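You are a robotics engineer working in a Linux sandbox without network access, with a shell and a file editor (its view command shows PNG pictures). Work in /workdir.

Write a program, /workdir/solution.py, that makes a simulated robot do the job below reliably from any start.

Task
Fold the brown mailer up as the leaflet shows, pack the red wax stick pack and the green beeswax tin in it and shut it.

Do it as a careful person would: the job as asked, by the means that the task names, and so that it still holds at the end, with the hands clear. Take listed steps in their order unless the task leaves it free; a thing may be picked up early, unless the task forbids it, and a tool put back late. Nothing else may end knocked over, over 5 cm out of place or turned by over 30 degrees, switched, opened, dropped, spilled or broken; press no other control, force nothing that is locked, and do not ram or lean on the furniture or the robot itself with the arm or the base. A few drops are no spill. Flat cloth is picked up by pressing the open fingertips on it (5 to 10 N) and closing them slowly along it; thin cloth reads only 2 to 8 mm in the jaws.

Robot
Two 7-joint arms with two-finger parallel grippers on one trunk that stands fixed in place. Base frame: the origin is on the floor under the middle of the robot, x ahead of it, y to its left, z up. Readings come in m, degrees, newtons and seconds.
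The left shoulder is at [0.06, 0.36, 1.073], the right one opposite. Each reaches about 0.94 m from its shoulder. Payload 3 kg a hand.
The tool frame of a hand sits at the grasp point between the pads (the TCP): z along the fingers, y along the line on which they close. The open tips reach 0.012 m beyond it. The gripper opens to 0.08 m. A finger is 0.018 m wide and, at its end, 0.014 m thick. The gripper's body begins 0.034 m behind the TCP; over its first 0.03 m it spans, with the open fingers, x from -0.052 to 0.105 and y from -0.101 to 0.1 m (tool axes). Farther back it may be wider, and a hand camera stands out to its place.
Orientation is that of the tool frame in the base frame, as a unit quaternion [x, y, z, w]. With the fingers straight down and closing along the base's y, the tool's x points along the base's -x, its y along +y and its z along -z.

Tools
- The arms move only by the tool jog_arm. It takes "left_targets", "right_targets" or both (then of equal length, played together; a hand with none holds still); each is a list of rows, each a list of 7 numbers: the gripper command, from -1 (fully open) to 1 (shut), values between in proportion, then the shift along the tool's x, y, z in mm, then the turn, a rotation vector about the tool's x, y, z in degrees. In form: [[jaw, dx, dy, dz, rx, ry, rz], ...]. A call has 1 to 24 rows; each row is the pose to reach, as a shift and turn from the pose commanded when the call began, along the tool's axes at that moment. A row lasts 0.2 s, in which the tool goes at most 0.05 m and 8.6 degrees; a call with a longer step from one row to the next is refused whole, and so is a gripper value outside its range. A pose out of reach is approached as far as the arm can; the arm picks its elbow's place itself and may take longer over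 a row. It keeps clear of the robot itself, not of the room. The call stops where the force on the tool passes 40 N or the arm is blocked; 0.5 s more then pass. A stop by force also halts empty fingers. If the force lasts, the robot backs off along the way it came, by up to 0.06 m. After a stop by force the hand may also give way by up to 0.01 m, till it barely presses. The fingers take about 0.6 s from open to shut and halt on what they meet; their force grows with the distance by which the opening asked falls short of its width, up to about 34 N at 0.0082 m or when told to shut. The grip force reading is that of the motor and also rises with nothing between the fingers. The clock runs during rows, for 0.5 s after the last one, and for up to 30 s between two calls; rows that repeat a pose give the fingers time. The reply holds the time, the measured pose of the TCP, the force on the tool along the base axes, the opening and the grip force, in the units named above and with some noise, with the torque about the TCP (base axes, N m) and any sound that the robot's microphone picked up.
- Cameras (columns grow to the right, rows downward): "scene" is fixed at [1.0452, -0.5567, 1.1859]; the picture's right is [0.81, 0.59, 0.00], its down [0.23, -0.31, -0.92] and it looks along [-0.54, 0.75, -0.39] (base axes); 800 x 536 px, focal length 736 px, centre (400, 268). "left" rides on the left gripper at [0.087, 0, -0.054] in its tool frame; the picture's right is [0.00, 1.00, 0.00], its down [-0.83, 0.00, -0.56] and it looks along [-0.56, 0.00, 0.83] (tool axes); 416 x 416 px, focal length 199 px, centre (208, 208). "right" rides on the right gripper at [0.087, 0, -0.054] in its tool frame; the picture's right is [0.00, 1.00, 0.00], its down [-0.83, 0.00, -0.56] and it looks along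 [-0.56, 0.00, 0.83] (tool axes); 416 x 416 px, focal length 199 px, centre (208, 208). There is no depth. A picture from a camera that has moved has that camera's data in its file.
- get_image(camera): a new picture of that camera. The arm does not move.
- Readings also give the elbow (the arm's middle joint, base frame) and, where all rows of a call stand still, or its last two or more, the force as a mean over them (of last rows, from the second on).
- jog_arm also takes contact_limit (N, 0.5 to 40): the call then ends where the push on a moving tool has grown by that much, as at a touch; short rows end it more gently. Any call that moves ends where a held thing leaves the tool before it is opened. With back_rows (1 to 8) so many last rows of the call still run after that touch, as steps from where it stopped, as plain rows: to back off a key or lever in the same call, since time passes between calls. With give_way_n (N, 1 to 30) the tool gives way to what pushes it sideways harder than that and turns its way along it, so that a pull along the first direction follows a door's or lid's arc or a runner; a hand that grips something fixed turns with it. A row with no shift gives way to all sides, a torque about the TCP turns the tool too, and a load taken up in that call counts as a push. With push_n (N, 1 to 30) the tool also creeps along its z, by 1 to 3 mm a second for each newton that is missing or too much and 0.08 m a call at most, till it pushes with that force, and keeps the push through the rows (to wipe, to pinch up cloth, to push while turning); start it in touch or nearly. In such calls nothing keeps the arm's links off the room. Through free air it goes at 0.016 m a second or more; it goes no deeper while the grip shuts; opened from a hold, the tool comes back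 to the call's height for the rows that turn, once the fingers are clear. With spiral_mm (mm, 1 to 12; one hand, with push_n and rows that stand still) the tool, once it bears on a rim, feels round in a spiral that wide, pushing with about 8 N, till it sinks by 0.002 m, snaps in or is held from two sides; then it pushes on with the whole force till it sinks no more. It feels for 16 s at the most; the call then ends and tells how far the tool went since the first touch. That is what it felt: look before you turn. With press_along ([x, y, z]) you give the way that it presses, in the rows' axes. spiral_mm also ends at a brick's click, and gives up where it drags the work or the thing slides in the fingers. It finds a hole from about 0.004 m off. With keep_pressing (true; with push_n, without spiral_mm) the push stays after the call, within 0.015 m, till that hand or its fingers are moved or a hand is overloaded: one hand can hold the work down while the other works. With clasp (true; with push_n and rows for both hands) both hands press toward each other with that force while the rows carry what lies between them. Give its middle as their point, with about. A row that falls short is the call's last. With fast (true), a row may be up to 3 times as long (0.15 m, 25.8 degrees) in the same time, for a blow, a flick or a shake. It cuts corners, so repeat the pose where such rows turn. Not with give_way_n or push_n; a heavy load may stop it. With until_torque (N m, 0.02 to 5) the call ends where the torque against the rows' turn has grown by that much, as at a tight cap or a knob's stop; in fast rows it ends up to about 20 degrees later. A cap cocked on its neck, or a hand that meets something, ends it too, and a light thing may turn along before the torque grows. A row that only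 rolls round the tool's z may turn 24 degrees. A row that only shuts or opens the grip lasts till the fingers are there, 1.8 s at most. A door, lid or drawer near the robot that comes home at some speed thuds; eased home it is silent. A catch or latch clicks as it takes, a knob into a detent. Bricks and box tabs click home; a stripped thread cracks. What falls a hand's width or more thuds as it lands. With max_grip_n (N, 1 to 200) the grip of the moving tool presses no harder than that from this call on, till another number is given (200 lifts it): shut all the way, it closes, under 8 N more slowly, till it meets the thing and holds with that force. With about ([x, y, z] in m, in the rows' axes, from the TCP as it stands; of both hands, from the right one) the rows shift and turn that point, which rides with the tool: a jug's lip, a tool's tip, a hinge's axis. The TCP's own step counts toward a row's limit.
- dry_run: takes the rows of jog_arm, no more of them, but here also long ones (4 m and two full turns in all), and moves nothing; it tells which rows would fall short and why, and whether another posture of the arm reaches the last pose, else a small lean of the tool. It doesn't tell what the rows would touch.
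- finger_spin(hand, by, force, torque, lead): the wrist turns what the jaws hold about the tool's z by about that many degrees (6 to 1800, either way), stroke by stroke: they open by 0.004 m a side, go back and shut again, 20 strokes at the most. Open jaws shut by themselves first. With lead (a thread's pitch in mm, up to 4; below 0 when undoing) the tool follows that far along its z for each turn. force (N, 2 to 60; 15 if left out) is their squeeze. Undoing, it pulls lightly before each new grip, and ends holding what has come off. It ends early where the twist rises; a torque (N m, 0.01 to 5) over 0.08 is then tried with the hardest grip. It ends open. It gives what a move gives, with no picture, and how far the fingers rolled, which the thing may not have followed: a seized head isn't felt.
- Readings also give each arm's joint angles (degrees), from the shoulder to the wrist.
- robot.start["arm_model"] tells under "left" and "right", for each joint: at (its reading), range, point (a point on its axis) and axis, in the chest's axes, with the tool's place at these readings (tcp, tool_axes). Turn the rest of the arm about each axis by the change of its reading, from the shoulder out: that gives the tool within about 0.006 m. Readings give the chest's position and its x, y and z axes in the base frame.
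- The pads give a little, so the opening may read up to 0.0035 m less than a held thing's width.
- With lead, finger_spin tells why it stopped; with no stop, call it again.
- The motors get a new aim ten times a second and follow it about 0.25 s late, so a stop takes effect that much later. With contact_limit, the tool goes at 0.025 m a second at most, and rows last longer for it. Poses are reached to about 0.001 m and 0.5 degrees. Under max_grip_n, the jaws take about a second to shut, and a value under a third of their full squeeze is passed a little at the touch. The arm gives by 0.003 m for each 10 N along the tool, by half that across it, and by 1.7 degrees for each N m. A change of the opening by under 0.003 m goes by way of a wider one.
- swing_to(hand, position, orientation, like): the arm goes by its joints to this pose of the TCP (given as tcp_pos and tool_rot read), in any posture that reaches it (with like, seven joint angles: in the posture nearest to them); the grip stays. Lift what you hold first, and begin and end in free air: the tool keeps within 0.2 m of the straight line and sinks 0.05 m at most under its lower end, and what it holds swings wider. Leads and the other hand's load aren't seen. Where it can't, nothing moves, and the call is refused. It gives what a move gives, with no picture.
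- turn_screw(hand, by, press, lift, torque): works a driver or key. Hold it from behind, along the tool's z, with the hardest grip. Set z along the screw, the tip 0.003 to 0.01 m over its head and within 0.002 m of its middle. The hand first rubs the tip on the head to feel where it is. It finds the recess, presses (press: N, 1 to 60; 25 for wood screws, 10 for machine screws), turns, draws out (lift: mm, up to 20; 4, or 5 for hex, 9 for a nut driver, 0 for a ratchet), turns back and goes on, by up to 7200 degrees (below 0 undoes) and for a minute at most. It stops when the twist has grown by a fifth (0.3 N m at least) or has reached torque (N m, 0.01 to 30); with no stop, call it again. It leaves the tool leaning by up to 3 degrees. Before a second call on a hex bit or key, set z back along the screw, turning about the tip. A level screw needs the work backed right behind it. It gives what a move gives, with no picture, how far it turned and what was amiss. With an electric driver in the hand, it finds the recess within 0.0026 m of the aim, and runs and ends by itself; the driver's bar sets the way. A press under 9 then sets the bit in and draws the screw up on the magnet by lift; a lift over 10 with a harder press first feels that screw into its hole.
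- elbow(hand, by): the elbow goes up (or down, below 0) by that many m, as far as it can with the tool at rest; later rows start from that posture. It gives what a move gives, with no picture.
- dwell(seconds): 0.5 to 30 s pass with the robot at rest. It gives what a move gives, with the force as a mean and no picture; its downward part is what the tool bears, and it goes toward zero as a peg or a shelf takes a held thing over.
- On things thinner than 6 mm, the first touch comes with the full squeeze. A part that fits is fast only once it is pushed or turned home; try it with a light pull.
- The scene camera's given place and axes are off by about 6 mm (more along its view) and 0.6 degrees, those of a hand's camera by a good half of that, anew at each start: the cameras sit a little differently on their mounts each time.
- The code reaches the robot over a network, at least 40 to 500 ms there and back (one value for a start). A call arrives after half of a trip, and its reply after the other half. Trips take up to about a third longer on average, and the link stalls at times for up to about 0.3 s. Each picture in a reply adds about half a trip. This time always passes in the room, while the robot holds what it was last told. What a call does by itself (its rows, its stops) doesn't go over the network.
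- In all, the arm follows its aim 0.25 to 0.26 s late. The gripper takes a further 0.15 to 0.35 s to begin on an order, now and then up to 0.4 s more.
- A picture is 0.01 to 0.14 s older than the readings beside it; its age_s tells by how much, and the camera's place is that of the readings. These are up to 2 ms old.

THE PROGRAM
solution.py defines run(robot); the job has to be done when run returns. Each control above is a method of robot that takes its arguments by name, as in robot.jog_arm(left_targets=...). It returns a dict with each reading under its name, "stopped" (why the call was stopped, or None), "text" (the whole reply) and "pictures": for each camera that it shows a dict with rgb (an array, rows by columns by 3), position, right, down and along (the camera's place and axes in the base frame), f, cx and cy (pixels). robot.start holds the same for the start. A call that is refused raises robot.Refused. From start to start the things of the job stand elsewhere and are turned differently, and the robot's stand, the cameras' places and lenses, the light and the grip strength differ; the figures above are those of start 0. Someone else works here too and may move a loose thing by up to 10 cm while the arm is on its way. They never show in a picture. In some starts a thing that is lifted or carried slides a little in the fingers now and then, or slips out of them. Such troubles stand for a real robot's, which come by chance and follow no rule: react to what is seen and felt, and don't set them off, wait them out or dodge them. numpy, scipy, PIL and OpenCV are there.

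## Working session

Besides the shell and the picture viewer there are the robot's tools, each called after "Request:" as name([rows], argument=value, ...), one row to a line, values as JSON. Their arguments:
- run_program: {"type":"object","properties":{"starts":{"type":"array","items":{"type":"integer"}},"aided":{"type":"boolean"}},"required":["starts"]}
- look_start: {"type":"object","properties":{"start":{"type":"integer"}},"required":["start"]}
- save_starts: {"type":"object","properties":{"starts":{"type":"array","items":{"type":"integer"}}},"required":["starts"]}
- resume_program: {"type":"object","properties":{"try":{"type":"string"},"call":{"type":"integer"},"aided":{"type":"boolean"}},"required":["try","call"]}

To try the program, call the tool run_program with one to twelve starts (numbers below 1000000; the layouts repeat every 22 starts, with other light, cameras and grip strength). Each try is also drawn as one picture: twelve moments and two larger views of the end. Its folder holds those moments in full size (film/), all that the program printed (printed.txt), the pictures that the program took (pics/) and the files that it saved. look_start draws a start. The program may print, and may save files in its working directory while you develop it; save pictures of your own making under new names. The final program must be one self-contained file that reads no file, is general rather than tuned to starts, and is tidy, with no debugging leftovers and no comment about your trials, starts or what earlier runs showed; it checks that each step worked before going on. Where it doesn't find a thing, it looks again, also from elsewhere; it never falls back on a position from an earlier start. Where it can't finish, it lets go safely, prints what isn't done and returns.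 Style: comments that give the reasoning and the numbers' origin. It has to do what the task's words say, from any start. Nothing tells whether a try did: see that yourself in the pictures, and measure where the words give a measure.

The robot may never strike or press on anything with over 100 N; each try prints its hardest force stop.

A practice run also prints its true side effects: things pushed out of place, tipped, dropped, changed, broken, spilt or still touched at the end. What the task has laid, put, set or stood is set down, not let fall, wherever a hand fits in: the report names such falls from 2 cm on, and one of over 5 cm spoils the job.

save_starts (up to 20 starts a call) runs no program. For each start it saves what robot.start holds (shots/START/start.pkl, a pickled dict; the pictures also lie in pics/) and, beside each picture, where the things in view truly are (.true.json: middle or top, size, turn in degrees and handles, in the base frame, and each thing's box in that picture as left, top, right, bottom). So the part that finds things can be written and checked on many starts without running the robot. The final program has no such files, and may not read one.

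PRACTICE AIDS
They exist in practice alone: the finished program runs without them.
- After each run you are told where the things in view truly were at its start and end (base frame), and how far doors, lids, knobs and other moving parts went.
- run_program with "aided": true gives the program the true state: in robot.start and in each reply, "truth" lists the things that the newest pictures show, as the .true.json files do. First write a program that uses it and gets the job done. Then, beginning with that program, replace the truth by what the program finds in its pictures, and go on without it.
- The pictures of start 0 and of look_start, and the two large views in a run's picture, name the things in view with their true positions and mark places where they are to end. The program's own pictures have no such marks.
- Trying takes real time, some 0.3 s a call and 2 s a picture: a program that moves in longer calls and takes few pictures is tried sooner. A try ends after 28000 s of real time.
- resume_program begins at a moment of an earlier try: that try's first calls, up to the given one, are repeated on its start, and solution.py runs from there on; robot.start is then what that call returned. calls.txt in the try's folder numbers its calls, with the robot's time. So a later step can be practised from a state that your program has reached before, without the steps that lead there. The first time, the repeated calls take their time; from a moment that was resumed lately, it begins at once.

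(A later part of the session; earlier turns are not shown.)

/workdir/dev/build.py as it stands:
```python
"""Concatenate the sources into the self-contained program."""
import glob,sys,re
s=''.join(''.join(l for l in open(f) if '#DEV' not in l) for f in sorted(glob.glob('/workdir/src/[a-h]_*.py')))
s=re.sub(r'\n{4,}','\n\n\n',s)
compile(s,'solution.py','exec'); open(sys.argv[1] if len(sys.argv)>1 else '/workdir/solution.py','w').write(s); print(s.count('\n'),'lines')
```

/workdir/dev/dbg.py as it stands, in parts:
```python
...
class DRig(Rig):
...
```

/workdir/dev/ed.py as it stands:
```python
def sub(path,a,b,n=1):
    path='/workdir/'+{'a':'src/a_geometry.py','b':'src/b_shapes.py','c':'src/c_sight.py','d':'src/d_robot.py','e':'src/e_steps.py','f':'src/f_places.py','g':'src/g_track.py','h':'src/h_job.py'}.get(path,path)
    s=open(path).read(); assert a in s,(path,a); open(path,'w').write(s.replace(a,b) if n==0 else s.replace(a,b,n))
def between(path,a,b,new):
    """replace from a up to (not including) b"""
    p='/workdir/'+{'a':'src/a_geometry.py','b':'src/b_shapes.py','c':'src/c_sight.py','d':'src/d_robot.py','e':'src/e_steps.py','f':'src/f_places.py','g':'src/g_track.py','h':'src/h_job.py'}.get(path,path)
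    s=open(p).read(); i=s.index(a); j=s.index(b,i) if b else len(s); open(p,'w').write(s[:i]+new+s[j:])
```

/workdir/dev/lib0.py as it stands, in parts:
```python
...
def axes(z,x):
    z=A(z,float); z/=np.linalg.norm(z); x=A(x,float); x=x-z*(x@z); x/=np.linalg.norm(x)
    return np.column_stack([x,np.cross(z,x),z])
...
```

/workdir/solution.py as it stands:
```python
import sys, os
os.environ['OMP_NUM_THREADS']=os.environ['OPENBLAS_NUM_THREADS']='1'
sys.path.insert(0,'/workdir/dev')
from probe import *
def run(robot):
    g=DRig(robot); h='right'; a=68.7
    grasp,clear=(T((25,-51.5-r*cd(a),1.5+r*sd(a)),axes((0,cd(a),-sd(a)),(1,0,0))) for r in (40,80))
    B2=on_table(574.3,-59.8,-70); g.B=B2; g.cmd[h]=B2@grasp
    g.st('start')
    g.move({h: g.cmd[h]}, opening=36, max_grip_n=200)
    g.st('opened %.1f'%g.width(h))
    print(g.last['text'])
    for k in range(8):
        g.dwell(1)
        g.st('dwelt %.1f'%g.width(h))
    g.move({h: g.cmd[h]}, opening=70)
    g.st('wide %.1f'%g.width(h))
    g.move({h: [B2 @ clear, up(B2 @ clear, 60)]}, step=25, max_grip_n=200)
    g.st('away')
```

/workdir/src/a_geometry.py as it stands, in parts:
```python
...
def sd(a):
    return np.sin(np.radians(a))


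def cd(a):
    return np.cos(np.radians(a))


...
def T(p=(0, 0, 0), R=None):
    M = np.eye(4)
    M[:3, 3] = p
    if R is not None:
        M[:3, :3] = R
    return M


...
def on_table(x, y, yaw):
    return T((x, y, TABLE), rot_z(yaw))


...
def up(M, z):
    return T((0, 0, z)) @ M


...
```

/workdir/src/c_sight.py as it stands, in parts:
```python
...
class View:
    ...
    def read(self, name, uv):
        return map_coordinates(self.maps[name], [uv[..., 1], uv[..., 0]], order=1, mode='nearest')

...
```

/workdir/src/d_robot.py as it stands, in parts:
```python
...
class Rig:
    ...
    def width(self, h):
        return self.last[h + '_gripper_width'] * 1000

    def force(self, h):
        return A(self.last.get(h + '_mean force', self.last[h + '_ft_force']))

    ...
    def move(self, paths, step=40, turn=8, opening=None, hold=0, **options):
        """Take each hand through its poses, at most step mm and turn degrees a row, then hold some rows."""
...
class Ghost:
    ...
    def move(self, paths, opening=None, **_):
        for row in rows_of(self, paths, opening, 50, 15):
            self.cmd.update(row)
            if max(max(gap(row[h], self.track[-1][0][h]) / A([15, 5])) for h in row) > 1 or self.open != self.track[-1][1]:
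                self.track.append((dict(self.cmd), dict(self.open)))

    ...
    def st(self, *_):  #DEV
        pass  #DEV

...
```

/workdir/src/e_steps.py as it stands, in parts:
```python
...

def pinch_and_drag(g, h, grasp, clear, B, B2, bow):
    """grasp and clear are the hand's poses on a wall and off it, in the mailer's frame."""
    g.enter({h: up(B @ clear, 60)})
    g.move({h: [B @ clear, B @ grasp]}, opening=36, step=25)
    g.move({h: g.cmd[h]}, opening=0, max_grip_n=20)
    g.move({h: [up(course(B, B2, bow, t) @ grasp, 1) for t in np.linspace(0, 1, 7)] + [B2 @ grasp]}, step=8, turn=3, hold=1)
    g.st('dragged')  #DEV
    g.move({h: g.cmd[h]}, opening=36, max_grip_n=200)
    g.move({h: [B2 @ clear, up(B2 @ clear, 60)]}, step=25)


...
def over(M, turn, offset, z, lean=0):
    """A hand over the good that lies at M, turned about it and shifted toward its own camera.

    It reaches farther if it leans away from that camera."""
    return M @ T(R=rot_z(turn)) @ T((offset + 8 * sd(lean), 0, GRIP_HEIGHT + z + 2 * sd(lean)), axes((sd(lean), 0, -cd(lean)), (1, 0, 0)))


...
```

```bash
cd /workdir/dev; ./O; cat /workdir/src/g_track.py
```

```text
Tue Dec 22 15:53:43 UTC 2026
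runs/103_start3033
[0] 282s start r(25,-65,38|0,0,-1) F=69 B=87 lbe=-17 rbe=-17 box(0,-0,0) t1
[1] 283s opened 35.9 r(25,-65,38|-0,0,-0) B=83 box(0,12,0) t3
[2] 285s dwelt 35.9 r(25,-65,38|-0,-0,-0)  box(0,12,0) t3
[3] 286s dwelt 35.9 r(25,-65,38|-0,-0,-0)  box(0,12,0) t3
[4] 288s dwelt 35.9 r(25,-65,38|-0,-0,-0)  box(0,12,0) t3
[5] 289s dwelt 35.9 r(25,-65,38|-0,0,-0)  box(0,12,0) t3
[6] 291s dwelt 35.9 r(25,-65,38|-0,0,0)  box(0,12,0) t3
[7] 293s dwelt 35.9 r(25,-65,38|-0,0,-0)  box(0,12,0) t3
[8] 294s dwelt 35.9 r(25,-65,38|-0,0,-0)  box(0,12,0) t3
[9] 296s dwelt 35.9 r(25,-65,38|-0,-0,0)  box(0,12,0) t3
[10] 297s wide 69.8 r(25,-65,38|0,0,0) B=79 box(-0,25,0) t6
[11] 298s away r(25,-78,136|0,-0,1) F=67 B=83 box(-0,-4,0)
right_joint angles: [-37.2, 49.8, 57.6, 132.3, -104.4, 34.3, -9.6]
right_elbow: [0.3178, -0.4681, 1.2408]
right joints allow a turn about the tool's z of: [140.0, -200.0]
chest position: [0.0, 0.0001, 1.0732]
chest axes: [[1.0, 0.0, 0.0], [0.0, 1.0, 0.0], [0.0, 0.0, 1.0]]
from f_places import *  #DEV


# ---------------------------------------------------------------------------------------------
# Keeping track of the things
# ---------------------------------------------------------------------------------------------

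def hide(g, views, thing):
    """Tell the views what may stand in front of a thing."""
    others = [in_hand(g) if t is g.held else t for t in (g.box, *g.goods) if t is not thing]
    for v in views:
        v.blocks = [b for t in others for b in t.blocks()] + g.fixed[:1]


def evidence(g, view):
    """For each pixel, how much it speaks for (> 0) or against card being there, in square mm.

    Brown counts only in front of the table, since the room has brown furniture."""
    eye, (rows, columns) = view.pose()[:3, 3], view.size
    rays = grid(np.arange(1.5, columns, 4), np.arange(1.5, rows, 4), view.f).swapaxes(0, 1) - (*view.centre, 0)
    rays, distance = unit(rays @ view.pose()[:3, :3].T), np.linalg.norm(g.box.pose[:3, 3] - eye)
    rays = rays * np.minimum((eye[2] - TABLE) / np.maximum(-rays[..., 2:], 1e-3), distance + 400)
    on_top = (np.abs(apply(inv(g.table), eye + rays)) < (*TABLE_HALF - 8, 1)).all(-1)
    on_top &= ~crossed([(F, half + 10) for F, half in g.fixed[:1]], eye, rays.reshape(-1, 3)).reshape(on_top.shape)
    free, on_top = (cv2.resize(a.astype(np.float32), (columns, rows)) > .9 for a in (view.visible(eye + rays)[1], on_top))
    view.maps['trust'] = np.where(on_top, 1, .4)
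    return np.clip(3 * (view.maps['brown'] - .5), -1, on_top) * free * (distance / view.f) ** 2


def best_angle(box, views, votes, key, likely, span):
    """Set a crease to the angle in span at which the silhouette agrees best.

    The silhouette often fits a range of angles, so leaving the likely one costs 10 square mm a degree, 300 at most."""
    def slabs_at(a):
        box.state[key] = a
        return list(box.slabs().values())

    seen = box[key]
    moving = [not np.allclose(a[0], b[0]) for a, b in zip(slabs_at(0), slabs_at(10))]
    votes = [vote * (1 - v.mask(s for s, m in zip(slabs_at(0), moving) if not m)) for v, vote in zip(views, votes)]

    def merit(a):
        slabs = list(itertools.compress(slabs_at(a), moving))
        return sum(vote[v.mask(slabs) > 0].sum() for v, vote in zip(views, votes)) - 10 * min(abs(a - likely), 30)

    box.state[key] = max((likely, seen, *np.linspace(*span, int(np.ptp(span) / 9) + 2)), key=merit)


def agreement(box, views, votes):
    """What speaks for the mailer's silhouette, and what against it."""
    covered = np.concatenate([vote[v.mask(box.slabs().values()) > 0] for v, vote in zip(views, votes)])
    return np.maximum(covered, 0).sum(), np.maximum(-covered, 0).sum()


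def fit_mailer(box, views, reaches, learn=None):
    """Creases that were bent may shift by some degrees; the others hardly."""
    creases = {k: 4 if abs(box[k]) > 8 else 1.5 for k in box.slabs() if k not in ('base', *box.latched)}
    return fit(box, views, dict(x=10, y=10, yaw=4) | creases | ({'tilt': 5} if box['tilt'] > 8 else {}), reaches, learn)


def seek_mailer(box, views):
    """Find the mailer, folded as it is, within 130 mm and 45 degrees of where it was."""
    points = np.vstack([apply(inv(box.pose) @ F, np.c_[p, np.zeros(len(p))]) for F, outline, _ in box.slabs().values()
                        for p in [(rim(outline, 12)[0] - np.mean(outline, 0)) * .85 + np.mean(outline, 0)]])
    points[:, 2] = 2 + 20 * np.round(points[:, 2] / 20)
    box.put_at(search(views, 'brown', points, np.ones(len(points)), box['yaw'] + np.arange(-45, 46, 5), 6, box.pose[:2, 3], 130, agreed)[1])


def track_mailer(g, views, expect, sure):
    """expect: the angles that the last step was to leave. They are weighed against those before it."""
    box, votes, found = g.box, [evidence(g, v) for v in views], []
    before = box.state
    for moved in (False, True):
        for wish in (expect, {})[not expect:]:
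            box.state = before | wish
            if moved:
                seek_mailer(box, views)
            fit_mailer(box, views, (16, 10, 6, 4))
            # In doubt the step has worked: 150 square mm is a sixteenth of an ear.
            found.append((np.subtract(*agreement(box, views, votes)) + 150 * bool(wish), box.state))
        box.state = dict(max(found, key=lambda f: f[0])[1])
        for key, a in expect.items():
            best_angle(box, views, votes, key, a, (before.get(key, 0), a))
        if 'front' not in expect and 20 < before.get('front', 0) < 76:
            best_angle(box, views, votes, 'front', before['front'], (30, 80))  # it is seen against card from most sides
        share, count = fit_mailer(box, views, (6, 4, 3))
        g.quality = share, count, moved  #DEV
        if share > .8 and count > 150:
            fit_mailer(box, views, (3, 3), g.cameras)
        if share > (.85 if sure else .7) and count > 80:
            return True
    return share > .55 and count > 50 and not sure


def track_good(good, views, within, sure):
    spread = dict(x=12, y=12, **({'yaw': 10} if good.colour == 'red' else {}))
    yaws = good['yaw'] + np.arange(-90, 90, 10) if good.colour == 'red' else [good['yaw']]
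    before, found = good.state, []
    for moved in (False, True):
        good.state = dict(before)
        if moved:
            good.put_at(search(views, good.colour, *pattern_of(good, 4, 12), yaws, 4, good.pose[:2, 3], within, agreed)[1])
        found.append((*fit(good, views, spread, (12, 8, 5, 3, 3)), good.state))
        if found[0][0] > .8 and found[0][1] > 30:
            break
    share, count, good.state = max(found, key=lambda f: f[0] * f[1])
    good.quality = share, count, moved  #DEV
    return share > .75 and count > 30 if sure else share > .5 and count > 18


def track(g, thing, views, expect={}, within=140, sure=False):
    """Bring a thing's state up to date; if the views don't show it well, leave that as it was and give False.

    sure asks for a better fit, for views that weren't aimed at the thing."""
    before = dict(thing.state)
    hide(g, views, thing)
    found = track_mailer(g, views, expect, sure) if thing is g.box else track_good(thing, views, within, sure)
    if thing is not g.box: g.quality = thing.quality  #DEV
    g.tracked(thing, found, expect, sure)  #DEV
    if not found:
        thing.state = before
    return found


def slid(g, views):
    """How far the good that is held sits from where it should, toward the hand's camera."""
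    good = in_hand(g)
    hide(g, views, g.held)
    share, _ = fit(good, views, dict(x=8, y=8, z=3), (12, 8, 5, 3))
    g.quality = share, good['x'], good['y'], good['z']  #DEV
    return (g.grasp[1][0, :2] @ (good['x'], good['y'])) * (share > .5)


def balance(g, views):
    """Measure the cameras' colour casts on the bare table."""
    top = apply(g.table, grid(*(np.arange(30 - h, h - 30, 8) for h in TABLE_HALF)))
    for v in views:
        v.blocks = [(F, half + 12) for F, half in g.box.blocks() + g.fixed[:3]]
    for camera in g.cameras.values():
        camera.balance(np.vstack([v.colours(top) for v in views if v.camera is camera]), 50)
    for v in views:
        v.develop()


def locate_all(g, views):
    """Find the flat blank, and by it the cameras' errors; then the leaflet, the table and the goods."""
    for v in views:
        v.blocks = []
    if g.table is None:
        g.box.put_at(search(views, 'brown', *pattern_of(g.box, 6, 24), range(-180, 180, 5), 6)[1])
    fit(g.box, views, dict(x=30, y=30, yaw=10), (30, 20, 14, 9, 6, 4, 4), g.cameras)
    leaflet = find_leaflet(views)[1]
    g.table = find_table(views, leaflet, [g.box])
    g.fixed = fence(leaflet, g.table)
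    g.leaflet = leaflet  #DEV
    balance(g, views)
    for good in g.goods:
        if not track(g, good, views):
            good.put_at(g.table)
            track(g, good, views, within=450)
```

```bash
cd /workdir/dev; ./P <<'E'
g=DRig(robot); h='right'; a=68.7
grasp,clear=(T((25,-51.5-r*cd(a),1.5+r*sd(a)),axes((0,cd(a),-sd(a)),(1,0,0))) for r in (40,80))
B2=on_table(574.3,-59.8,-70); g.B=B2; g.cmd[h]=B2@grasp
g.st('start')
g.move({h: g.cmd[h]}, opening=36, max_grip_n=200)
g.st('opened %.1f'%g.width(h))
g.move({h: B2 @ grasp @ T((0,0,12))}, step=4, hold=1)
g.st('down')
g.move({h: B2 @ grasp}, step=4, hold=1)
g.st('back')
g.move({h: [B2 @ clear, up(B2 @ clear, 60)]}, step=25)
g.st('away')
E
```

```text
(no output)
```

Request:
resume_program(try="097_start3033", call=177, aided=true)

```text
start 3033: the program ran to its end; ended at 288 s after 4 calls; force stops 0; side effects: kit box front is still touched; picture: runs/104_start3033/film.png
truly, at the start (base frame, m): brown mailer middle [0.543, -0.065, 0.741], turned -58.0 degrees; red wax stick pack middle [0.535, 0.209, 0.748], turned -169.0 degrees; brown mailer inside top [0.547, -0.063, 0.743], turned -58.0 degrees; green beeswax tin middle [0.387, 0.039, 0.749], turned 51.0 degrees; brown mailer right outer wall middle [0.605, -0.166, 0.741], turned to -0.0 degrees (shut 90.0, open 0.0); brown mailer right front ear middle [0.531, -0.198, 0.741], turned to -0.0 degrees (shut 90.0, open 0.0); brown mailer right wall top middle [0.623, -0.195, 0.741], turned to -0.0 degrees (shut 90.0, open 0.0); brown mailer right inner wall middle [0.64, -0.223, 0.741], turned to -0.0 degrees (shut 90.0, open 0.0); brown mailer front wall middle [0.474, -0.107, 0.741], turned to 0.0 degrees (shut 90.0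, open 0.0); brown mailer right back ear middle [0.668, -0.114, 0.741], turned to 0.0 degrees (shut 90.0, open 0.0); brown mailer back wall middle [0.613, -0.022, 0.741], turned to -0.0 degrees (shut 90.0, open 0.0); mailer leaflet middle [0.863, 0.161, 0.887], turned -45.0 degrees; brown mailer left lid wing middle [0.63, 0.105, 0.741], turned to 0.0 degrees (shut 90.0, open 0.0); brown mailer right lid wing middle [0.734, -0.064, 0.741], turned to 0.0 degrees (shut 90.0, open 0.0); brown mailer left back ear middle [0.556, 0.069, 0.741], turned to 0.0 degrees (shut 90.0, open 0.0); brown mailer left front ear middle [0.418, -0.015, 0.741], turned to -0.0 degrees (shut 90.0, open 0.0)
truly, at the end (base frame, m): brown mailer middle [0.487, -0.092, 0.806], turned -70.0 degrees; red wax stick pack middle [0.56, 0.236, 0.748], turned 162.0 degrees; brown mailer inside top [0.489, -0.092, 0.802], turned -70.0 degrees; green beeswax tin middle [0.595, 0.303, 0.749], turned 51.0 degrees; brown mailer front wall middle [0.493, -0.09, 0.88], turned to 51.0 degrees (shut 90.0, open 0.0); brown mailer right front ear middle [0.529, -0.191, 0.879], turned to 0.0 degrees (shut 90.0, open 0.0); brown mailer right outer wall middle [0.527, -0.204, 0.806], turned to 0.0 degrees (shut 90.0, open 0.0); brown mailer left front ear middle [0.456, 0.011, 0.879], turned to 0.0 degrees (shut 90.0, open 0.0); brown mailer back wall middle [0.526, -0.078, 0.755], turned to 74.6 degrees (shut 90.0, open 0.0); brown mailer right wall top middle [0.539, -0.236, 0.806], turned to -0.4 degrees (shut 90.0, open 0.0); brown mailer right back ear middle [0.561, -0.179, 0.749], turned to -15.0 degrees (shut 90.0, open 0.0); brown mailer left outer wall middle [0.446, 0.02, 0.806], turned to 0.0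 degrees (shut 90.0, open 0.0); brown mailer lid middle [0.602, -0.051, 0.752], turned to 0.5 degrees (shut 90.0, open 0.0); brown mailer right inner wall middle [0.55, -0.267, 0.806], turned to 0.4 degrees (shut 90.0, open 0.0); brown mailer right lid wing middle [0.636, -0.144, 0.752], turned to 0.3 degrees (shut 90.0, open 0.0); brown mailer left back ear middle [0.489, 0.022, 0.749], turned to -15.3 degrees (shut 90.0, open 0.0)
truly, parts that move: brown mailer right outer wall turns from 90 (shut) to 0 (open) degrees: -0 at the start, -0 to 0.1 on the way, 0 at the end; brown mailer right front ear turns from 90 (shut) to 0 (open) degrees: -0 at the start, -0 to -0 on the way, 0 at the end; brown mailer right wall top turns from 90 (shut) to 0 (open) degrees: -0 at the start, -0.4 to -0 on the way, -0.4 at the end; brown mailer right inner wall turns from 90 (shut) to 0 (open) degrees: -0 at the start, -0 to 0.4 on the way, 0.4 at the end; brown mailer front wall turns from 90 (shut) to 0 (open) degrees: 0 at the start, 0 to 73.4 on the way, 51 at the end; brown mailer right back ear turns from 90 (shut) to 0 (open) degrees: 0 at the start, -17 to 0 on the way, -15 at the end; brown mailer back wall turns from 90 (shut) to 0 (open) degrees: -0 at the start, -0 to 89.3 on the way, 74.6 at the end; brown mailer left lid wing turns from 90 (shut) to 0 (open) degrees: 0 at the start, 0 to 0.5 on the way, 0.5 at the end
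```

```bash
cd /workdir/dev; ./O
```

```text
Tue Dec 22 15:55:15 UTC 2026
runs/104_start3033
[0] 282s start r(25,-65,38|0,0,-1) F=69 B=87 lbe=-17 rbe=-17 box(0,-0,0) t1
[1] 283s opened 35.9 r(25,-65,38|-0,0,-0) B=83 box(0,12,0) t3
[2] 284s down r(26,-61,32|2,-5,10) F=73 B=85 box(1,15,0)
[3] 286s back r(26,-64,39|-1,-0,0) F=70 B=81 box(0,12,0) t4
[4] 288s away r(26,-80,136|1,0,-0) F=51 B=-2 lbe=-15 rbe=-15 box(1,-135,0) t77
```

```bash
cd /workdir/dev; ./P <<'E'
g=DRig(robot); h='right'; a=68.7
grasp,clear=(T((25,-51.5-r*cd(a),1.5+r*sd(a)),axes((0,cd(a),-sd(a)),(1,0,0))) for r in (40,80))
B2=on_table(574.3,-59.8,-70); g.B=B2; g.cmd[h]=B2@grasp
g.st('start')
g.move({h: g.cmd[h]}, opening=36, max_grip_n=200)
g.st('opened %.1f'%g.width(h))
for k in range(4):
    g.move({h: B2 @ grasp @ T((0,0,12))}, step=4, hold=2)
    g.st('down')
    if np.linalg.norm(g.force(h))<3: break
    g.move({h: g.cmd[h]}, opening=70)
    g.st('wide')
    g.move({h: B2 @ grasp}, step=4)
    g.st('back')
    g.move({h: g.cmd[h]}, opening=36)
    g.st('36')
g.move({h: [B2 @ clear, up(B2 @ clear, 60)]}, step=25)
g.st('away')
E
```

```text
(no output)
```

Request:
resume_program(try="097_start3033", call=177, aided=true)

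```text
start 3033: the program ran to its end; ended at 292 s after 7 calls; force stops 0; side effects: none; picture: runs/105_start3033/film.png
truly, at the start (base frame, m): brown mailer middle [0.543, -0.065, 0.741], turned -58.0 degrees; red wax stick pack middle [0.535, 0.209, 0.748], turned -169.0 degrees; brown mailer inside top [0.547, -0.063, 0.743], turned -58.0 degrees; green beeswax tin middle [0.387, 0.039, 0.749], turned 51.0 degrees; brown mailer right outer wall middle [0.605, -0.166, 0.741], turned to -0.0 degrees (shut 90.0, open 0.0); brown mailer right front ear middle [0.531, -0.198, 0.741], turned to -0.0 degrees (shut 90.0, open 0.0); brown mailer right wall top middle [0.623, -0.195, 0.741], turned to -0.0 degrees (shut 90.0, open 0.0); brown mailer right inner wall middle [0.64, -0.223, 0.741], turned to -0.0 degrees (shut 90.0, open 0.0); brown mailer front wall middle [0.474, -0.107, 0.741], turned to 0.0 degrees (shut 90.0, open 0.0); brown mailer right back ear middle [0.668, -0.114, 0.741], turned to 0.0 degrees (shut 90.0, open 0.0); brown mailer back wall middle [0.613, -0.022, 0.741], turned to -0.0 degrees (shut 90.0, open 0.0); mailer leaflet middle [0.863, 0.161, 0.887], turned -45.0 degrees; brown mailer left lid wing middle [0.63, 0.105, 0.741], turned to 0.0 degrees (shut 90.0, open 0.0); brown mailer right lid wing middle [0.734, -0.064, 0.741], turned to 0.0 degrees (shut 90.0, open 0.0); brown mailer left back ear middle [0.556, 0.069, 0.741], turned to 0.0 degrees (shut 90.0, open 0.0); brown mailer left front ear middle [0.418, -0.015, 0.741], turned to -0.0 degrees (shut 90.0, open 0.0)
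truly, at the end (base frame, m): brown mailer middle [0.597, -0.052, 0.741], turned -70.0 degrees; red wax stick pack middle [0.56, 0.236, 0.748], turned 162.0 degrees; brown mailer inside top [0.601, -0.05, 0.743], turned -70.0 degrees; green beeswax tin middle [0.595, 0.303, 0.749], turned 51.0 degrees; brown mailer front wall middle [0.534, -0.075, 0.767], turned to 58.7 degrees (shut 90.0, open 0.0); brown mailer right front ear middle [0.571, -0.175, 0.766], turned to 0.0 degrees (shut 90.0, open 0.0); brown mailer lid middle [0.657, -0.03, 0.852], turned to 0.8 degrees (shut 90.0, open 0.0); brown mailer left front ear middle [0.498, 0.027, 0.766], turned to 0.0 degrees (shut 90.0, open 0.0); brown mailer tuck flap middle [0.664, -0.027, 0.928], turned to 1.3 degrees (shut 90.0, open 0.0); brown mailer right lid wing middle [0.691, -0.123, 0.852], turned to 0.3 degrees (shut 90.0, open 0.0); brown mailer back wall middle [0.649, -0.033, 0.772], turned to 83.3 degrees (shut 90.0, open 0.0); brown mailer right outer wall middle [0.638, -0.164, 0.742], turned to 0.1 degrees (shut 90.0, open 0.0); brown mailer left lid wing middle [0.623, 0.063, 0.852], turned to 0.5 degrees (shut 90.0, open 0.0); brown mailer right wall top middle [0.65, -0.195, 0.742], turned to -0.4 degrees (shut 90.0, open 0.0); brown mailer right back ear middle [0.691, -0.131, 0.77], turned to -17.0 degrees (shut 90.0, open 0.0); brown mailer left outer wall middle [0.557, 0.06, 0.742], turned to 0.0 degrees (shut 90.0, open 0.0)
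truly, parts that move: brown mailer right outer wall turns from 90 (shut) to 0 (open) degrees: -0 at the start, -0 to 0.1 on the way, 0.1 at the end; brown mailer right front ear turns from 90 (shut) to 0 (open) degrees: -0 at the start, -0 to -0 on the way, 0 at the end; brown mailer right wall top turns from 90 (shut) to 0 (open) degrees: -0 at the start, -0.4 to -0 on the way, -0.4 at the end; brown mailer right inner wall turns from 90 (shut) to 0 (open) degrees: -0 at the start, -0 to 0.4 on the way, 0.4 at the end; brown mailer front wall turns from 90 (shut) to 0 (open) degrees: 0 at the start, 0 to 73.4 on the way, 58.7 at the end; brown mailer right back ear turns from 90 (shut) to 0 (open) degrees: 0 at the start, -17 to 0 on the way, -17 at the end; brown mailer back wall turns from 90 (shut) to 0 (open) degrees: -0 at the start, -0 to 89.3 on the way, 83.3 at the end; brown mailer left lid wing turns from 90 (shut) to 0 (open) degrees: 0 at the start, 0 to 0.5 on the way, 0.5 at the end
```

```bash
cd /workdir/dev; ./O; grep -n -i "notch" ../src/*.py; sed -n 1,90p ../src/b_shapes.py
```

```text
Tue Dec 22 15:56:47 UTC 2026
runs/105_start3033
[0] 282s start r(25,-65,38|0,0,-1) F=69 B=87 lbe=-17 rbe=-17 box(0,-0,0) t1
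[1] 283s opened 35.9 r(25,-65,38|-0,0,-0) B=83 box(0,12,0) t3
[2] 285s down r(26,-61,32|2,-3,12) F=73 B=85 box(1,15,0)
[3] 286s wide r(26,-62,32|0,-0,0) F=72 B=82 box(1,29,0) t3
[4] 288s back r(25,-65,39|-0,-0,-0) F=67 B=78 box(0,26,0) t7
[5] 289s 36 r(25,-65,39|-0,0,-0) F=62 B=84 box(0,24,0)
[6] 290s down r(25,-61,27|0,-0,0) F=59 box(0,24,0)
[7] 292s away r(26,-81,136|0,1,0)  box(0,24,0)
../src/e_steps.py:537:    """Pinch the front wall, which stands at the angle a, beside its notch."""
from a_geometry import *  #DEV


# ---------------------------------------------------------------------------------------------
# Shapes of the things, as measured in pictures of them
# ---------------------------------------------------------------------------------------------

def rectangle(half_width, length, far_half_width=None):
    far = far_half_width or half_width
    return [(-half_width, 0), (half_width, 0), (far, length), (-far, length)]


TABLE_HALF = A([305, 285])
LEAFLET_SLOPE = 73
EAR = [(3.5, 0), (59, 0), (59, 22), (43.5, 47), (3.5, 47)]  # (along its crease, out from it)
WING = [(3, 0), (93, 0), (78, 38), (63, 51), (53, 51), (32, 43), (10, 28)]
TUCK = [(-71.5, 0), (71.5, 0), (71.5, 32), (65, 47.5), (49.5, 54), (-49.5, 54), (-65, 47.5), (-71.5, 32)]


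class Thing:
    """A thing made of convex slabs, placed by the numbers in `state` (missing ones are 0)."""

    def __init__(self, name, x=0.0, y=0.0, yaw=0.0):
        self.name = name
        self.state = dict(x=x, y=y, yaw=yaw)
        self.ground = T((0, 0, TABLE))  # the frame in which x, y and yaw count
        self.missed = False  # whether the last look before a step failed to show it

    def __getitem__(self, key):
        return self.state.get(key, 0.0)

    @property
    def pose(self):
        return self.ground @ T((self['x'], self['y'], 0), rot_z(self['yaw']))

    @property
    def shape(self):
        return {k: a for k, a in self.state.items() if k not in ('x', 'y', 'yaw')}

    def put_at(self, M):
        self.state.update(x=M[0, 3], y=M[1, 3], yaw=yaw_of(M))

    def blocks(self):
        """A block (frame, half sizes) round each slab."""
        out = []
        for F, outline, thickness in self.slabs().values():
            lo, hi = np.min(outline, 0), np.max(outline, 0)
            out.append((F @ T((*(lo + hi) / 2, 0)), A([*(hi - lo) / 2, thickness / 2])))
        return out


class Mailer(Thing):
    colour = 'brown'
    latched = ()  # the creases that a latched side wall holds square

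    def latch(self, m):
        creases = ('outer', m), ('top', m), ('inner', m), ('ear', m, -1), ('ear', m, 1)
        self.latched += creases
        self.state.update(dict.fromkeys(creases, 90))

    def slabs(self):
        """Each panel's frame lies on its crease, y across the panel and z toward its inner face."""
        out = {}

        def panel(name, parent, at, direction, outline):
            F = parent @ T((*at, 0), rot_z(direction) @ rot_x(self[name]))
            out[name] = F, outline, CARD
            return F

        # `tilt` raises the base about the back crease, as when the blank rests on its back wall.
        base = self.pose @ T((0, 51.5, CARD / 2), rot_x(-self['tilt'])) @ T((0, -51.5, 0))
        out['base'] = base @ T((0, -51.5, 0)), rectangle(88.3, 103), CARD
        front = panel('front', base, (0, -51.5), 180, rectangle(85, 60))
        back = panel('back', base @ T((0, 51.5, 0), rot_x(self['tilt'])), (0, 0), 0, rectangle(85, 60.8))
        lid = panel('lid', back, (0, 60.8), 0, rectangle(77, 99.7))
        panel('tuck', lid, (0, 99.7), 0, TUCK)
        for m in (-1, 1):
            for end, wall in ((-1, front), (1, back)):
                s = m * end
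                panel(('ear', m, end), wall, (85 * s, 0), -90 * s, [(-s * a, b) for a, b in EAR])
            panel(('wing', m), lid, (77 * m, 0), -90 * m, [(-m * a, b) for a, b in WING])
            outer = panel(('outer', m), base, (88.3 * m, 0), -90 * m, rectangle(53, 61.1))
            top = panel(('top', m), outer, (0, 61.1), 0, rectangle(50, 6.7))
            panel(('inner', m), top, (0, 6.7), 0, rectangle(48, 58, 45.5))
        return out


class Good(Thing):
    """A flat item; `z` is the height of its underside over the table."""
```

```bash
cd /workdir/dev; python3 - <<'E'
from ed import *
sub('e','''def pinch_and_drag(g, h, grasp, clear, B, B2, bow):
''','''def shake_off(g, h):
    """A pinched wall may cling to a pad of the opened hand, which would lift it and tip the mailer over.

    Moved down along the wall, free fingers feel nothing, and one that clings about 10 N. Working the jaws frees it."""
    pose = g.cmd[h]
    for opening in (8, 70) * 3:
        g.move({h: pose @ T((0, 0, 12))}, step=4, hold=2)
        g.st('wiped')  #DEV
        if np.linalg.norm(g.force(h)) < 3.5:
            return
        g.move({h: pose}, step=4)
        g.move({h: pose}, opening=opening)
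        g.move({h: pose}, opening=36)


def pinch_and_drag(g, h, grasp, clear, B, B2, bow):
''')
sub('e','''    g.move({h: g.cmd[h]}, opening=36, max_grip_n=200)
''','''    g.move({h: g.cmd[h]}, opening=36, max_grip_n=200)
    if g.real:
        shake_off(g, h)
''')
E
./P <<'E'
g=DRig(robot); h='right'; a=68.7
grasp,clear=(T((25,-51.5-r*cd(a),1.5+r*sd(a)),axes((0,cd(a),-sd(a)),(1,0,0))) for r in (40,80))
B2=on_table(574.3,-59.8,-70); g.B=B2; g.cmd[h]=B2@grasp
g.st('start')
g.move({h: g.cmd[h]}, opening=36, max_grip_n=200)
import e_steps
e_steps.shake_off(g,h)
g.move({h: [B2 @ clear, up(B2 @ clear, 60)]}, step=25)
g.st('away')
E
```

```text
(no output)
```

Request:
resume_program(try="097_start3033", call=177, aided=true)

```text
start 3033: the program ran to its end; ended at 292 s after 7 calls; force stops 0; side effects: none; picture: runs/106_start3033/film.png
truly, at the start (base frame, m): brown mailer middle [0.543, -0.065, 0.741], turned -58.0 degrees; red wax stick pack middle [0.535, 0.209, 0.748], turned -169.0 degrees; brown mailer inside top [0.547, -0.063, 0.743], turned -58.0 degrees; green beeswax tin middle [0.387, 0.039, 0.749], turned 51.0 degrees; brown mailer right outer wall middle [0.605, -0.166, 0.741], turned to -0.0 degrees (shut 90.0, open 0.0); brown mailer right front ear middle [0.531, -0.198, 0.741], turned to -0.0 degrees (shut 90.0, open 0.0); brown mailer right wall top middle [0.623, -0.195, 0.741], turned to -0.0 degrees (shut 90.0, open 0.0); brown mailer right inner wall middle [0.64, -0.223, 0.741], turned to -0.0 degrees (shut 90.0, open 0.0); brown mailer front wall middle [0.474, -0.107, 0.741], turned to 0.0 degrees (shut 90.0, open 0.0); brown mailer right back ear middle [0.668, -0.114, 0.741], turned to 0.0 degrees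 (shut 90.0, open 0.0); brown mailer back wall middle [0.613, -0.022, 0.741], turned to -0.0 degrees (shut 90.0, open 0.0); mailer leaflet middle [0.863, 0.161, 0.887], turned -45.0 degrees; brown mailer left lid wing middle [0.63, 0.105, 0.741], turned to 0.0 degrees (shut 90.0, open 0.0); brown mailer right lid wing middle [0.734, -0.064, 0.741], turned to 0.0 degrees (shut 90.0, open 0.0); brown mailer left back ear middle [0.556, 0.069, 0.741], turned to 0.0 degrees (shut 90.0, open 0.0); brown mailer left front ear middle [0.418, -0.015, 0.741], turned to -0.0 degrees (shut 90.0, open 0.0)
truly, at the end (base frame, m): brown mailer middle [0.586, -0.056, 0.741], turned -70.0 degrees; red wax stick pack middle [0.56, 0.236, 0.748], turned 162.0 degrees; brown mailer inside top [0.59, -0.054, 0.743], turned -70.0 degrees; green beeswax tin middle [0.595, 0.303, 0.749], turned 51.0 degrees; brown mailer front wall middle [0.527, -0.077, 0.77], turned to 68.8 degrees (shut 90.0, open 0.0); brown mailer right front ear middle [0.565, -0.178, 0.769], turned to 0.0 degrees (shut 90.0, open 0.0); brown mailer lid middle [0.646, -0.034, 0.852], turned to 0.9 degrees (shut 90.0, open 0.0); brown mailer tuck flap middle [0.653, -0.031, 0.928], turned to 1.3 degrees (shut 90.0, open 0.0); brown mailer right lid wing middle [0.68, -0.127, 0.852], turned to 0.3 degrees (shut 90.0, open 0.0); brown mailer left front ear middle [0.491, 0.024, 0.769], turned to 0.0 degrees (shut 90.0, open 0.0); brown mailer back wall middle [0.638, -0.037, 0.772], turned to 83.2 degrees (shut 90.0, open 0.0); brown mailer right outer wall middle [0.627, -0.168, 0.742], turned to 0.1 degrees (shut 90.0, open 0.0); brown mailer left lid wing middle [0.612, 0.059, 0.852], turned to 0.5 degrees (shut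 90.0, open 0.0); brown mailer right back ear middle [0.68, -0.135, 0.77], turned to -17.0 degrees (shut 90.0, open 0.0); brown mailer right wall top middle [0.638, -0.199, 0.742], turned to -0.4 degrees (shut 90.0, open 0.0); brown mailer left outer wall middle [0.545, 0.056, 0.742], turned to 0.0 degrees (shut 90.0, open 0.0)
truly, parts that move: brown mailer right outer wall turns from 90 (shut) to 0 (open) degrees: -0 at the start, -0 to 0.1 on the way, 0.1 at the end; brown mailer right front ear turns from 90 (shut) to 0 (open) degrees: -0 at the start, -0 to -0 on the way, 0 at the end; brown mailer right wall top turns from 90 (shut) to 0 (open) degrees: -0 at the start, -0.4 to -0 on the way, -0.4 at the end; brown mailer right inner wall turns from 90 (shut) to 0 (open) degrees: -0 at the start, -0 to 0.4 on the way, 0.4 at the end; brown mailer front wall turns from 90 (shut) to 0 (open) degrees: 0 at the start, 0 to 73.9 on the way, 68.8 at the end; brown mailer right back ear turns from 90 (shut) to 0 (open) degrees: 0 at the start, -17 to 0 on the way, -17 at the end; brown mailer back wall turns from 90 (shut) to 0 (open) degrees: -0 at the start, -0 to 89.3 on the way, 83.2 at the end; brown mailer left lid wing turns from 90 (shut) to 0 (open) degrees: 0 at the start, 0 to 0.5 on the way, 0.5 at the end
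```

```bash
cd /workdir/dev; ./O; cd ..; python3 dev/build.py; python3 dev/lint.py; diff /tmp/solution_097.py solution.py; grep -l drag_by_side runs/09[4-6]*/log.txt | wc -l; grep -h -A3 "drag_by_side" runs/096*/log.txt | head -30
```

```text
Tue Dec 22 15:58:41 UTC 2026
runs/106_start3033
[0] 282s start r(25,-65,38|0,0,-1) F=69 B=87 lbe=-17 rbe=-17 box(0,-0,0) t1
[2] 285s wiped r(26,-61,32|1,-3,12) F=74 box(1,15,0)
[6] 290s wiped r(25,-61,28|-0,-0,0) F=69 B=83 box(0,12,0)
[7] 292s away r(26,-80,136|-0,1,-0)  box(0,12,0)
2536 lines
unused local newtons in press
unused local seconds in dwell
g. attrs never set: {'real'}
longest line 153
1560a1561,1574
> def shake_off(g, h):
>     """A pinched wall may cling to a pad of the opened hand, which would lift it and tip the mailer over.
> 
>     Moved down along the wall, free fingers feel nothing, and one that clings about 10 N. Working the jaws frees it."""
>     pose = g.cmd[h]
>     for opening in (8, 70) * 3:
>         g.move({h: pose @ T((0, 0, 12))}, step=4, hold=2)
>         if np.linalg.norm(g.force(h)) < 3.5:
>             return
>         g.move({h: pose}, step=4)
>         g.move({h: pose}, opening=opening)
>         g.move({h: pose}, opening=36)
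> 
> 
1567a1582,1583
>     if g.real:
>         shake_off(g, h)
15
[441] == drag_by_side m22 ['left', -1] [613. -93. -90.] real 1088
  routes [('right', 107, 140, 0), ('left', 37, 0, 140)]
  <43> see brown q0.95,419 err(0.3,-0.7,-0.1)
[451] 759s dragged l(-147,7.4,39|-1,-1,3) liw=102 box(-61,-6,-20)
--
[512] == drag_by_side m22 ['left', -1] [ 608.  -28. -111.] real 1205
  routes [('right', 45, 70, 0), ('left', 55, 0, 70)]
  <55> see brown q0.97,315 err(0.9,-0.2,0.0) lwt90/76 liw90/103
  <55> see red q0.97,78 err(-0.8,-4.4,0.8) BIG
--
[549] == drag_by_side m22 ['left', -1] [ 650.  -26. -111.] real 1271
  routes [('left', 43, 0, 70), ('right', 133, 0, 0)]
  <60> see brown q0.93,306 err(0.7,-0.3,0.3) lwt90/74 liw90/105
[558] 880s dragged l(-67,-57,38|-0,-0,0) liw=106 box(18,-40,1)
--
[391] == drag_by_side m17 ['left', -1] [552. -43. -71.] real 1030
  routes [('right', 87, 140, 0), ('left', 35, 0, 70)]
  <34> see brown q0.95,450 err(-0.6,0.9,0.2)
[401] 690s dragged l(-128,-2.2,38|0,0,-0) liw=101 box(-42,7,-4)
--
[423] == drag_by_side m22 ['left', -1] [610.  91. -94.] real 1166
  routes [('right', 35, 70, 0), ('left', 37, 0, 70)]
  <39> see brown q0.94,366 err(-1.6,-0.0,-0.2)
[434] 792s dragged l(-19,-36,38|0,0,-0) liw=89 box(65,-14,4)
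--
[442] == drag_by_side m22 ['left', -1] [594. -30. -85.] real 1237
  routes [('right', 102, 140, 0), ('left', 53, 70, 70)]
  <45> see brown q0.93,336 err(-1.3,-0.6,0.2)
[453] 837s dragged l(-41,-59,38|-0,-0,0)  box(43,-36,5)
--
```

```bash
cd /workdir; cp solution.py /tmp/solution_107.py; rm -rf /tmp/src_bak_107; cp -r src /tmp/src_bak_107; python3 -c "import ast;ast.parse(open('solution.py').read())"; grep -n "DEV\|truth" solution.py
```

```text
(no output)
```

Request:
run_program(starts=[4007,4009,4011,4013,4014,4015,4017,4019,4021,4022,4023,4024])

```text
start 4007: the program ran to its end; ended at 898 s after 559 calls; force stops 0; side effects: none; picture: runs/107_start4007/film.png
truly, at the start (base frame, m): brown mailer middle [0.553, 0.045, 0.741], turned -53.0 degrees; red wax stick pack middle [0.411, 0.261, 0.748], turned 68.0 degrees; brown mailer inside top [0.556, 0.048, 0.743], turned -53.0 degrees; green beeswax tin middle [0.356, 0.145, 0.749], turned 139.0 degrees; brown mailer right front ear middle [0.552, -0.089, 0.741], turned to -0.0 degrees (shut 90.0, open 0.0); brown mailer right wall top middle [0.644, -0.078, 0.741], turned to -0.0 degrees (shut 90.0, open 0.0); brown mailer right inner wall middle [0.664, -0.104, 0.741], turned to -0.0 degrees (shut 90.0, open 0.0); brown mailer right outer wall middle [0.624, -0.05, 0.741], turned to -0.0 degrees (shut 90.0, open 0.0); brown mailer front wall middle [0.487, -0.003, 0.741], turned to 0.0 degrees (shut 90.0, open 0.0); brown mailer right back ear middle [0.682, 0.007, 0.741], turned to 0.0 degrees (shut 90.0, open 0.0); brown mailer back wall middle [0.619, 0.094, 0.741], turned to -0.0 degrees (shut 90.0, open 0.0); brown mailer left front ear middle [0.424, 0.084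, 0.741], turned to -0.0 degrees (shut 90.0, open 0.0); brown mailer left inner wall middle [0.442, 0.195, 0.741], turned to -0.0 degrees (shut 90.0, open 0.0); brown mailer right lid wing middle [0.743, 0.062, 0.741], turned to 0.0 degrees (shut 90.0, open 0.0); brown mailer left lid wing middle [0.624, 0.222, 0.741], turned to 0.0 degrees (shut 90.0, open 0.0); brown mailer left wall top middle [0.462, 0.168, 0.741], turned to -0.0 degrees (shut 90.0, open 0.0)
truly, at the end (base frame, m): brown mailer left wall top middle [0.573, 0.145, 0.802], turned to 93.1 degrees (shut 90.0, open 0.0); brown mailer left outer wall middle [0.572, 0.148, 0.772], turned to 89.6 degrees (shut 90.0, open 0.0); brown mailer left inner wall middle [0.574, 0.142, 0.772], turned to 86.2 degrees (shut 90.0, open 0.0); brown mailer left lid wing middle [0.579, 0.134, 0.778], turned to 100.8 degrees (shut 90.0, open 0.0); brown mailer lid middle [0.599, 0.064, 0.8], turned to 92.0 degrees (shut 90.0, open 0.0); brown mailer front wall middle [0.548, 0.049, 0.772], turned to 89.8 degrees (shut 90.0, open 0.0); brown mailer back wall middle [0.647, 0.078, 0.772], turned to 90.6 degrees (shut 90.0, open 0.0); brown mailer right wall top middle [0.622, -0.018, 0.802], turned to 91.0 degrees (shut 90.0, open 0.0)
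truly, parts that move: brown mailer right front ear turns from 90 (shut) to 0 (open) degrees: -0 at the start, -30.1 to 163 on the way, 89.4 at the end; brown mailer right wall top turns from 90 (shut) to 0 (open) degrees: -0 at the start, -0.9 to 94.2 on the way, 91 at the end; brown mailer right inner wall turns from 90 (shut) to 0 (open) degrees: -0 at the start, -0 to 137.8 on the way, 88.3 at the end; brown mailer right outer wall turns from 90 (shut) to 0 (open) degrees: -0 at the start, -0.7 to 90.5 on the way, 89.5 at the end; brown mailer front wall turns from 90 (shut) to 0 (open) degrees: 0 at the start, 0 to 149.2 on the way, 89.8 at the end; brown mailer right back ear turns from 90 (shut) to 0 (open) degrees: 0 at the start, -36.4 to 159.9 on the way, 89.4 at the end; brown mailer back wall turns from 90 (shut) to 0 (open) degrees: -0 at the start, -0.1 to 150.4 on the way, 90.6 at the end; brown mailer left front ear turns from 90 (shut) to 0 (open) degrees: -0 at the start, -30.1 to 164.2 on the way, 89.4 at the end

start 4009: the program ran to its end; ended at 1096 s after 644 calls; force stops 0; side effects: none; picture: runs/107_start4009/film.png
truly, at the start (base frame, m): brown mailer middle [0.593, -0.1, 0.741], turned -48.0 degrees; red wax stick pack middle [0.613, 0.194, 0.748], turned -80.0 degrees; brown mailer inside top [0.596, -0.098, 0.743], turned -48.0 degrees; green beeswax tin middle [0.374, 0.062, 0.749], turned 128.0 degrees; brown mailer right front ear middle [0.605, -0.234, 0.741], turned to -0.0 degrees (shut 90.0, open 0.0); mailer leaflet middle [0.81, 0.198, 0.887], turned -42.0 degrees; brown mailer front wall middle [0.532, -0.155, 0.741], turned to 0.0 degrees (shut 90.0, open 0.0); brown mailer right outer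 wall middle [0.672, -0.189, 0.741], turned to -0.0 degrees (shut 90.0, open 0.0); brown mailer right wall top middle [0.695, -0.214, 0.741], turned to -0.0 degrees (shut 90.0, open 0.0); brown mailer right inner wall middle [0.717, -0.238, 0.741], turned to -0.0 degrees (shut 90.0, open 0.0); brown mailer left lid wing middle [0.647, 0.082, 0.741], turned to 0.0 degrees (shut 90.0, open 0.0); brown mailer left inner wall middle [0.468, 0.038, 0.741], turned to -0.0 degrees (shut 90.0, open 0.0); brown mailer left back ear middle [0.581, 0.034, 0.741], turned to 0.0 degrees (shut 90.0, open 0.0); brown mailer left wall top middle [0.49, 0.013, 0.741], turned to -0.0 degrees (shut 90.0, open 0.0); brown mailer right back ear middle [0.725, -0.126, 0.741], turned to 0.0 degrees (shut 90.0, open 0.0); brown mailer left outer wall middle [0.513, -0.012, 0.741], turned to -0.0 degrees (shut 90.0, open 0.0)
truly, at the end (base frame, m): brown mailer middle [0.56, -0.075, 0.741], turned -81.0 degrees; brown mailer right wall top middle [0.573, -0.159, 0.803], turned to 88.2 degrees (shut 90.0, open 0.0); brown mailer right outer wall middle [0.574, -0.163, 0.772], turned to 89.5 degrees (shut 90.0, open 0.0); brown mailer right inner wall middle [0.573, -0.155, 0.773], turned to 91.2 degrees (shut 90.0, open 0.0); brown mailer front wall middle [0.508, -0.083, 0.772], turned to 89.3 degrees (shut 90.0, open 0.0); brown mailer tuck flap middle [0.511, -0.083, 0.771], turned to 88.1 degrees (shut 90.0, open 0.0); brown mailer lid middle [0.56, -0.075, 0.8], turned to 91.5 degrees (shut 90.0, open 0.0); brown mailer left wall top middle [0.546, 0.009, 0.802], turned to 90.6 degrees (shut 90.0, open 0.0); brown mailer back wall middle [0.61, -0.067, 0.772], turned to 91.1 degrees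 (shut 90.0, open 0.0); brown mailer left front ear middle [0.517, 0.004, 0.771], turned to 89.4 degrees (shut 90.0, open 0.0); brown mailer left outer wall middle [0.546, 0.012, 0.772], turned to 89.5 degrees (shut 90.0, open 0.0); brown mailer left lid wing middle [0.549, -0.003, 0.778], turned to 100.6 degrees (shut 90.0, open 0.0); brown mailer left inner wall middle [0.547, 0.005, 0.773], turned to 88.7 degrees (shut 90.0, open 0.0)
truly, parts that move: brown mailer right front ear turns from 90 (shut) to 0 (open) degrees: -0 at the start, -35.9 to 160.4 on the way, 89.4 at the end; brown mailer front wall turns from 90 (shut) to 0 (open) degrees: 0 at the start, 0 to 150.5 on the way, 89.3 at the end; brown mailer right outer wall turns from 90 (shut) to 0 (open) degrees: -0 at the start, -0.1 to 90.4 on the way, 89.5 at the end; brown mailer right wall top turns from 90 (shut) to 0 (open) degrees: -0 at the start, -0.9 to 91.4 on the way, 88.2 at the end; brown mailer right inner wall turns from 90 (shut) to 0 (open) degrees: -0 at the start, -0 to 138.5 on the way, 91.2 at the end; brown mailer left lid wing turns from 90 (shut) to 0 (open) degrees: 0 at the start, 0 to 172 on the way, 100.6 at the end; brown mailer left inner wall turns from 90 (shut) to 0 (open) degrees: -0 at the start, -0 to 137.9 on the way, 88.7 at the end; brown mailer left back ear turns from 90 (shut) to 0 (open) degrees: 0 at the start, -36.2 to 157.1 on the way, 89.4 at the end
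Trouble: the mailer is out of reach
Trouble: the beeswax tin is not where it was

start 4011: the program ran to its end; ended at 1067 s after 610 calls; force stops 1, the hardest at 40 N; side effects: none; picture: runs/107_start4011/film.png
truly, at the start (base frame, m): brown mailer middle [0.561, -0.073, 0.741], turned -60.0 degrees; red wax stick pack middle [0.399, 0.184, 0.748], turned -32.0 degrees; brown mailer inside top [0.565, -0.071, 0.743], turned -60.0 degrees; green beeswax tin middle [0.325, 0.091, 0.749], turned 64.0 degrees; brown mailer right front ear middle [0.546, -0.206, 0.741], turned to -0.0 degrees (shut 90.0, open 0.0); brown mailer right outer wall middle [0.621, -0.176, 0.741], turned to -0.0 degrees (shut 90.0, open 0.0); brown mailer right wall top middle [0.638, -0.205, 0.741], turned to -0.0 degrees (shut 90.0, open 0.0); brown mailer right inner wall middle [0.655, -0.233, 0.741], turned to -0.0 degrees (shut 90.0, open 0.0); mailer leaflet middle [0.732, 0.271, 0.887], turned -41.0 degrees; brown mailer front wall middle [0.491, -0.114, 0.741], turned to 0.0 degrees (shut 90.0, open 0.0); brown mailer right back ear middle [0.685, -0.125, 0.741], turned to 0.0 degrees (shut 90.0, open 0.0); brown mailer back wall middle [0.632, -0.031, 0.741], turned to -0.0 degrees (shut 90.0, open 0.0); brown mailer left inner wall middle [0.468, 0.088, 0.741], turned to -0.0 degrees (shut 90.0, open 0.0); brown mailer left wall top middle [0.484, 0.059, 0.741], turned to -0.0 degrees (shut 90.0, open 0.0); brown mailer right lid wing middle [0.752, -0.077, 0.741], turned to 0.0 degrees (shut 90.0, open 0.0); brown mailer left back ear middle [0.577, 0.061, 0.741], turned to 0.0 degrees (shut 90.0, open 0.0)
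truly, at the end (base frame, m): brown mailer middle [0.605, -0.133, 0.741], turned -85.0 degrees; brown mailer right wall top middle [0.612, -0.218, 0.803], turned to 87.9 degrees (shut 90.0, open 0.0); brown mailer right outer wall middle [0.612, -0.221, 0.772], turned to 89.5 degrees (shut 90.0, open 0.0); brown mailer right inner wall middle [0.611, -0.214, 0.773], turned to 91.4 degrees (shut 90.0, open 0.0); brown mailer right lid wing middle [0.612, -0.206, 0.778], turned to 100.9 degrees (shut 90.0, open 0.0); brown mailer front wall middle [0.553, -0.138, 0.772], turned to 89.2 degrees (shut 90.0, open 0.0); brown mailer lid middle [0.605, -0.133, 0.8], turned to 91.4 degrees (shut 90.0, open 0.0); mailer leaflet middle [0.732, 0.271, 0.887], turned -41.0 degrees; brown mailer back wall middle [0.655, -0.129, 0.772], turned to 91.2 degrees (shut 90.0, open 0.0); brown mailer left wall top middle [0.598, -0.048, 0.802], turned to 92.6 degrees (shut 90.0, open 0.0); brown mailer left lid wing middle [0.6, -0.061, 0.778], turned to 100.8 degrees (shut 90.0, open 0.0); brown mailer left inner wall middle [0.598, -0.052, 0.773], turned to 86.7 degrees (shut 90.0, open 0.0); brown mailer left outer wall middle [0.597, -0.045, 0.772], turned to 89.6 degrees (shut 90.0, open 0.0)
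truly, parts that move: brown mailer right front ear turns from 90 (shut) to 0 (open) degrees: -0 at the start, -37.7 to 160.7 on the way, 89.4 at the end; brown mailer right outer wall turns from 90 (shut) to 0 (open) degrees: -0 at the start, -0.2 to 90.5 on the way, 89.5 at the end; brown mailer right wall top turns from 90 (shut) to 0 (open) degrees: -0 at the start, -0.9 to 92.1 on the way, 87.9 at the end; brown mailer right inner wall turns from 90 (shut) to 0 (open) degrees: -0 at the start, -0 to 137.6 on the way, 91.4 at the end; brown mailer front wall turns from 90 (shut) to 0 (open) degrees: 0 at the start, 0 to 151 on the way, 89.2 at the end; brown mailer right back ear turns from 90 (shut) to 0 (open) degrees: 0 at the start, -36.4 to 159.8 on the way, 89.4 at the end; brown mailer back wall turns from 90 (shut) to 0 (open) degrees: -0 at the start, -0 to 150.4 on the way, 91.2 at the end; brown mailer left inner wall turns from 90 (shut) to 0 (open) degrees: -0 at the start, -0 to 137.7 on the way, 86.7 at the end
Trouble: stopped in row 7 (right hand): the held thing left the tool; the commanded pose is now the measured one

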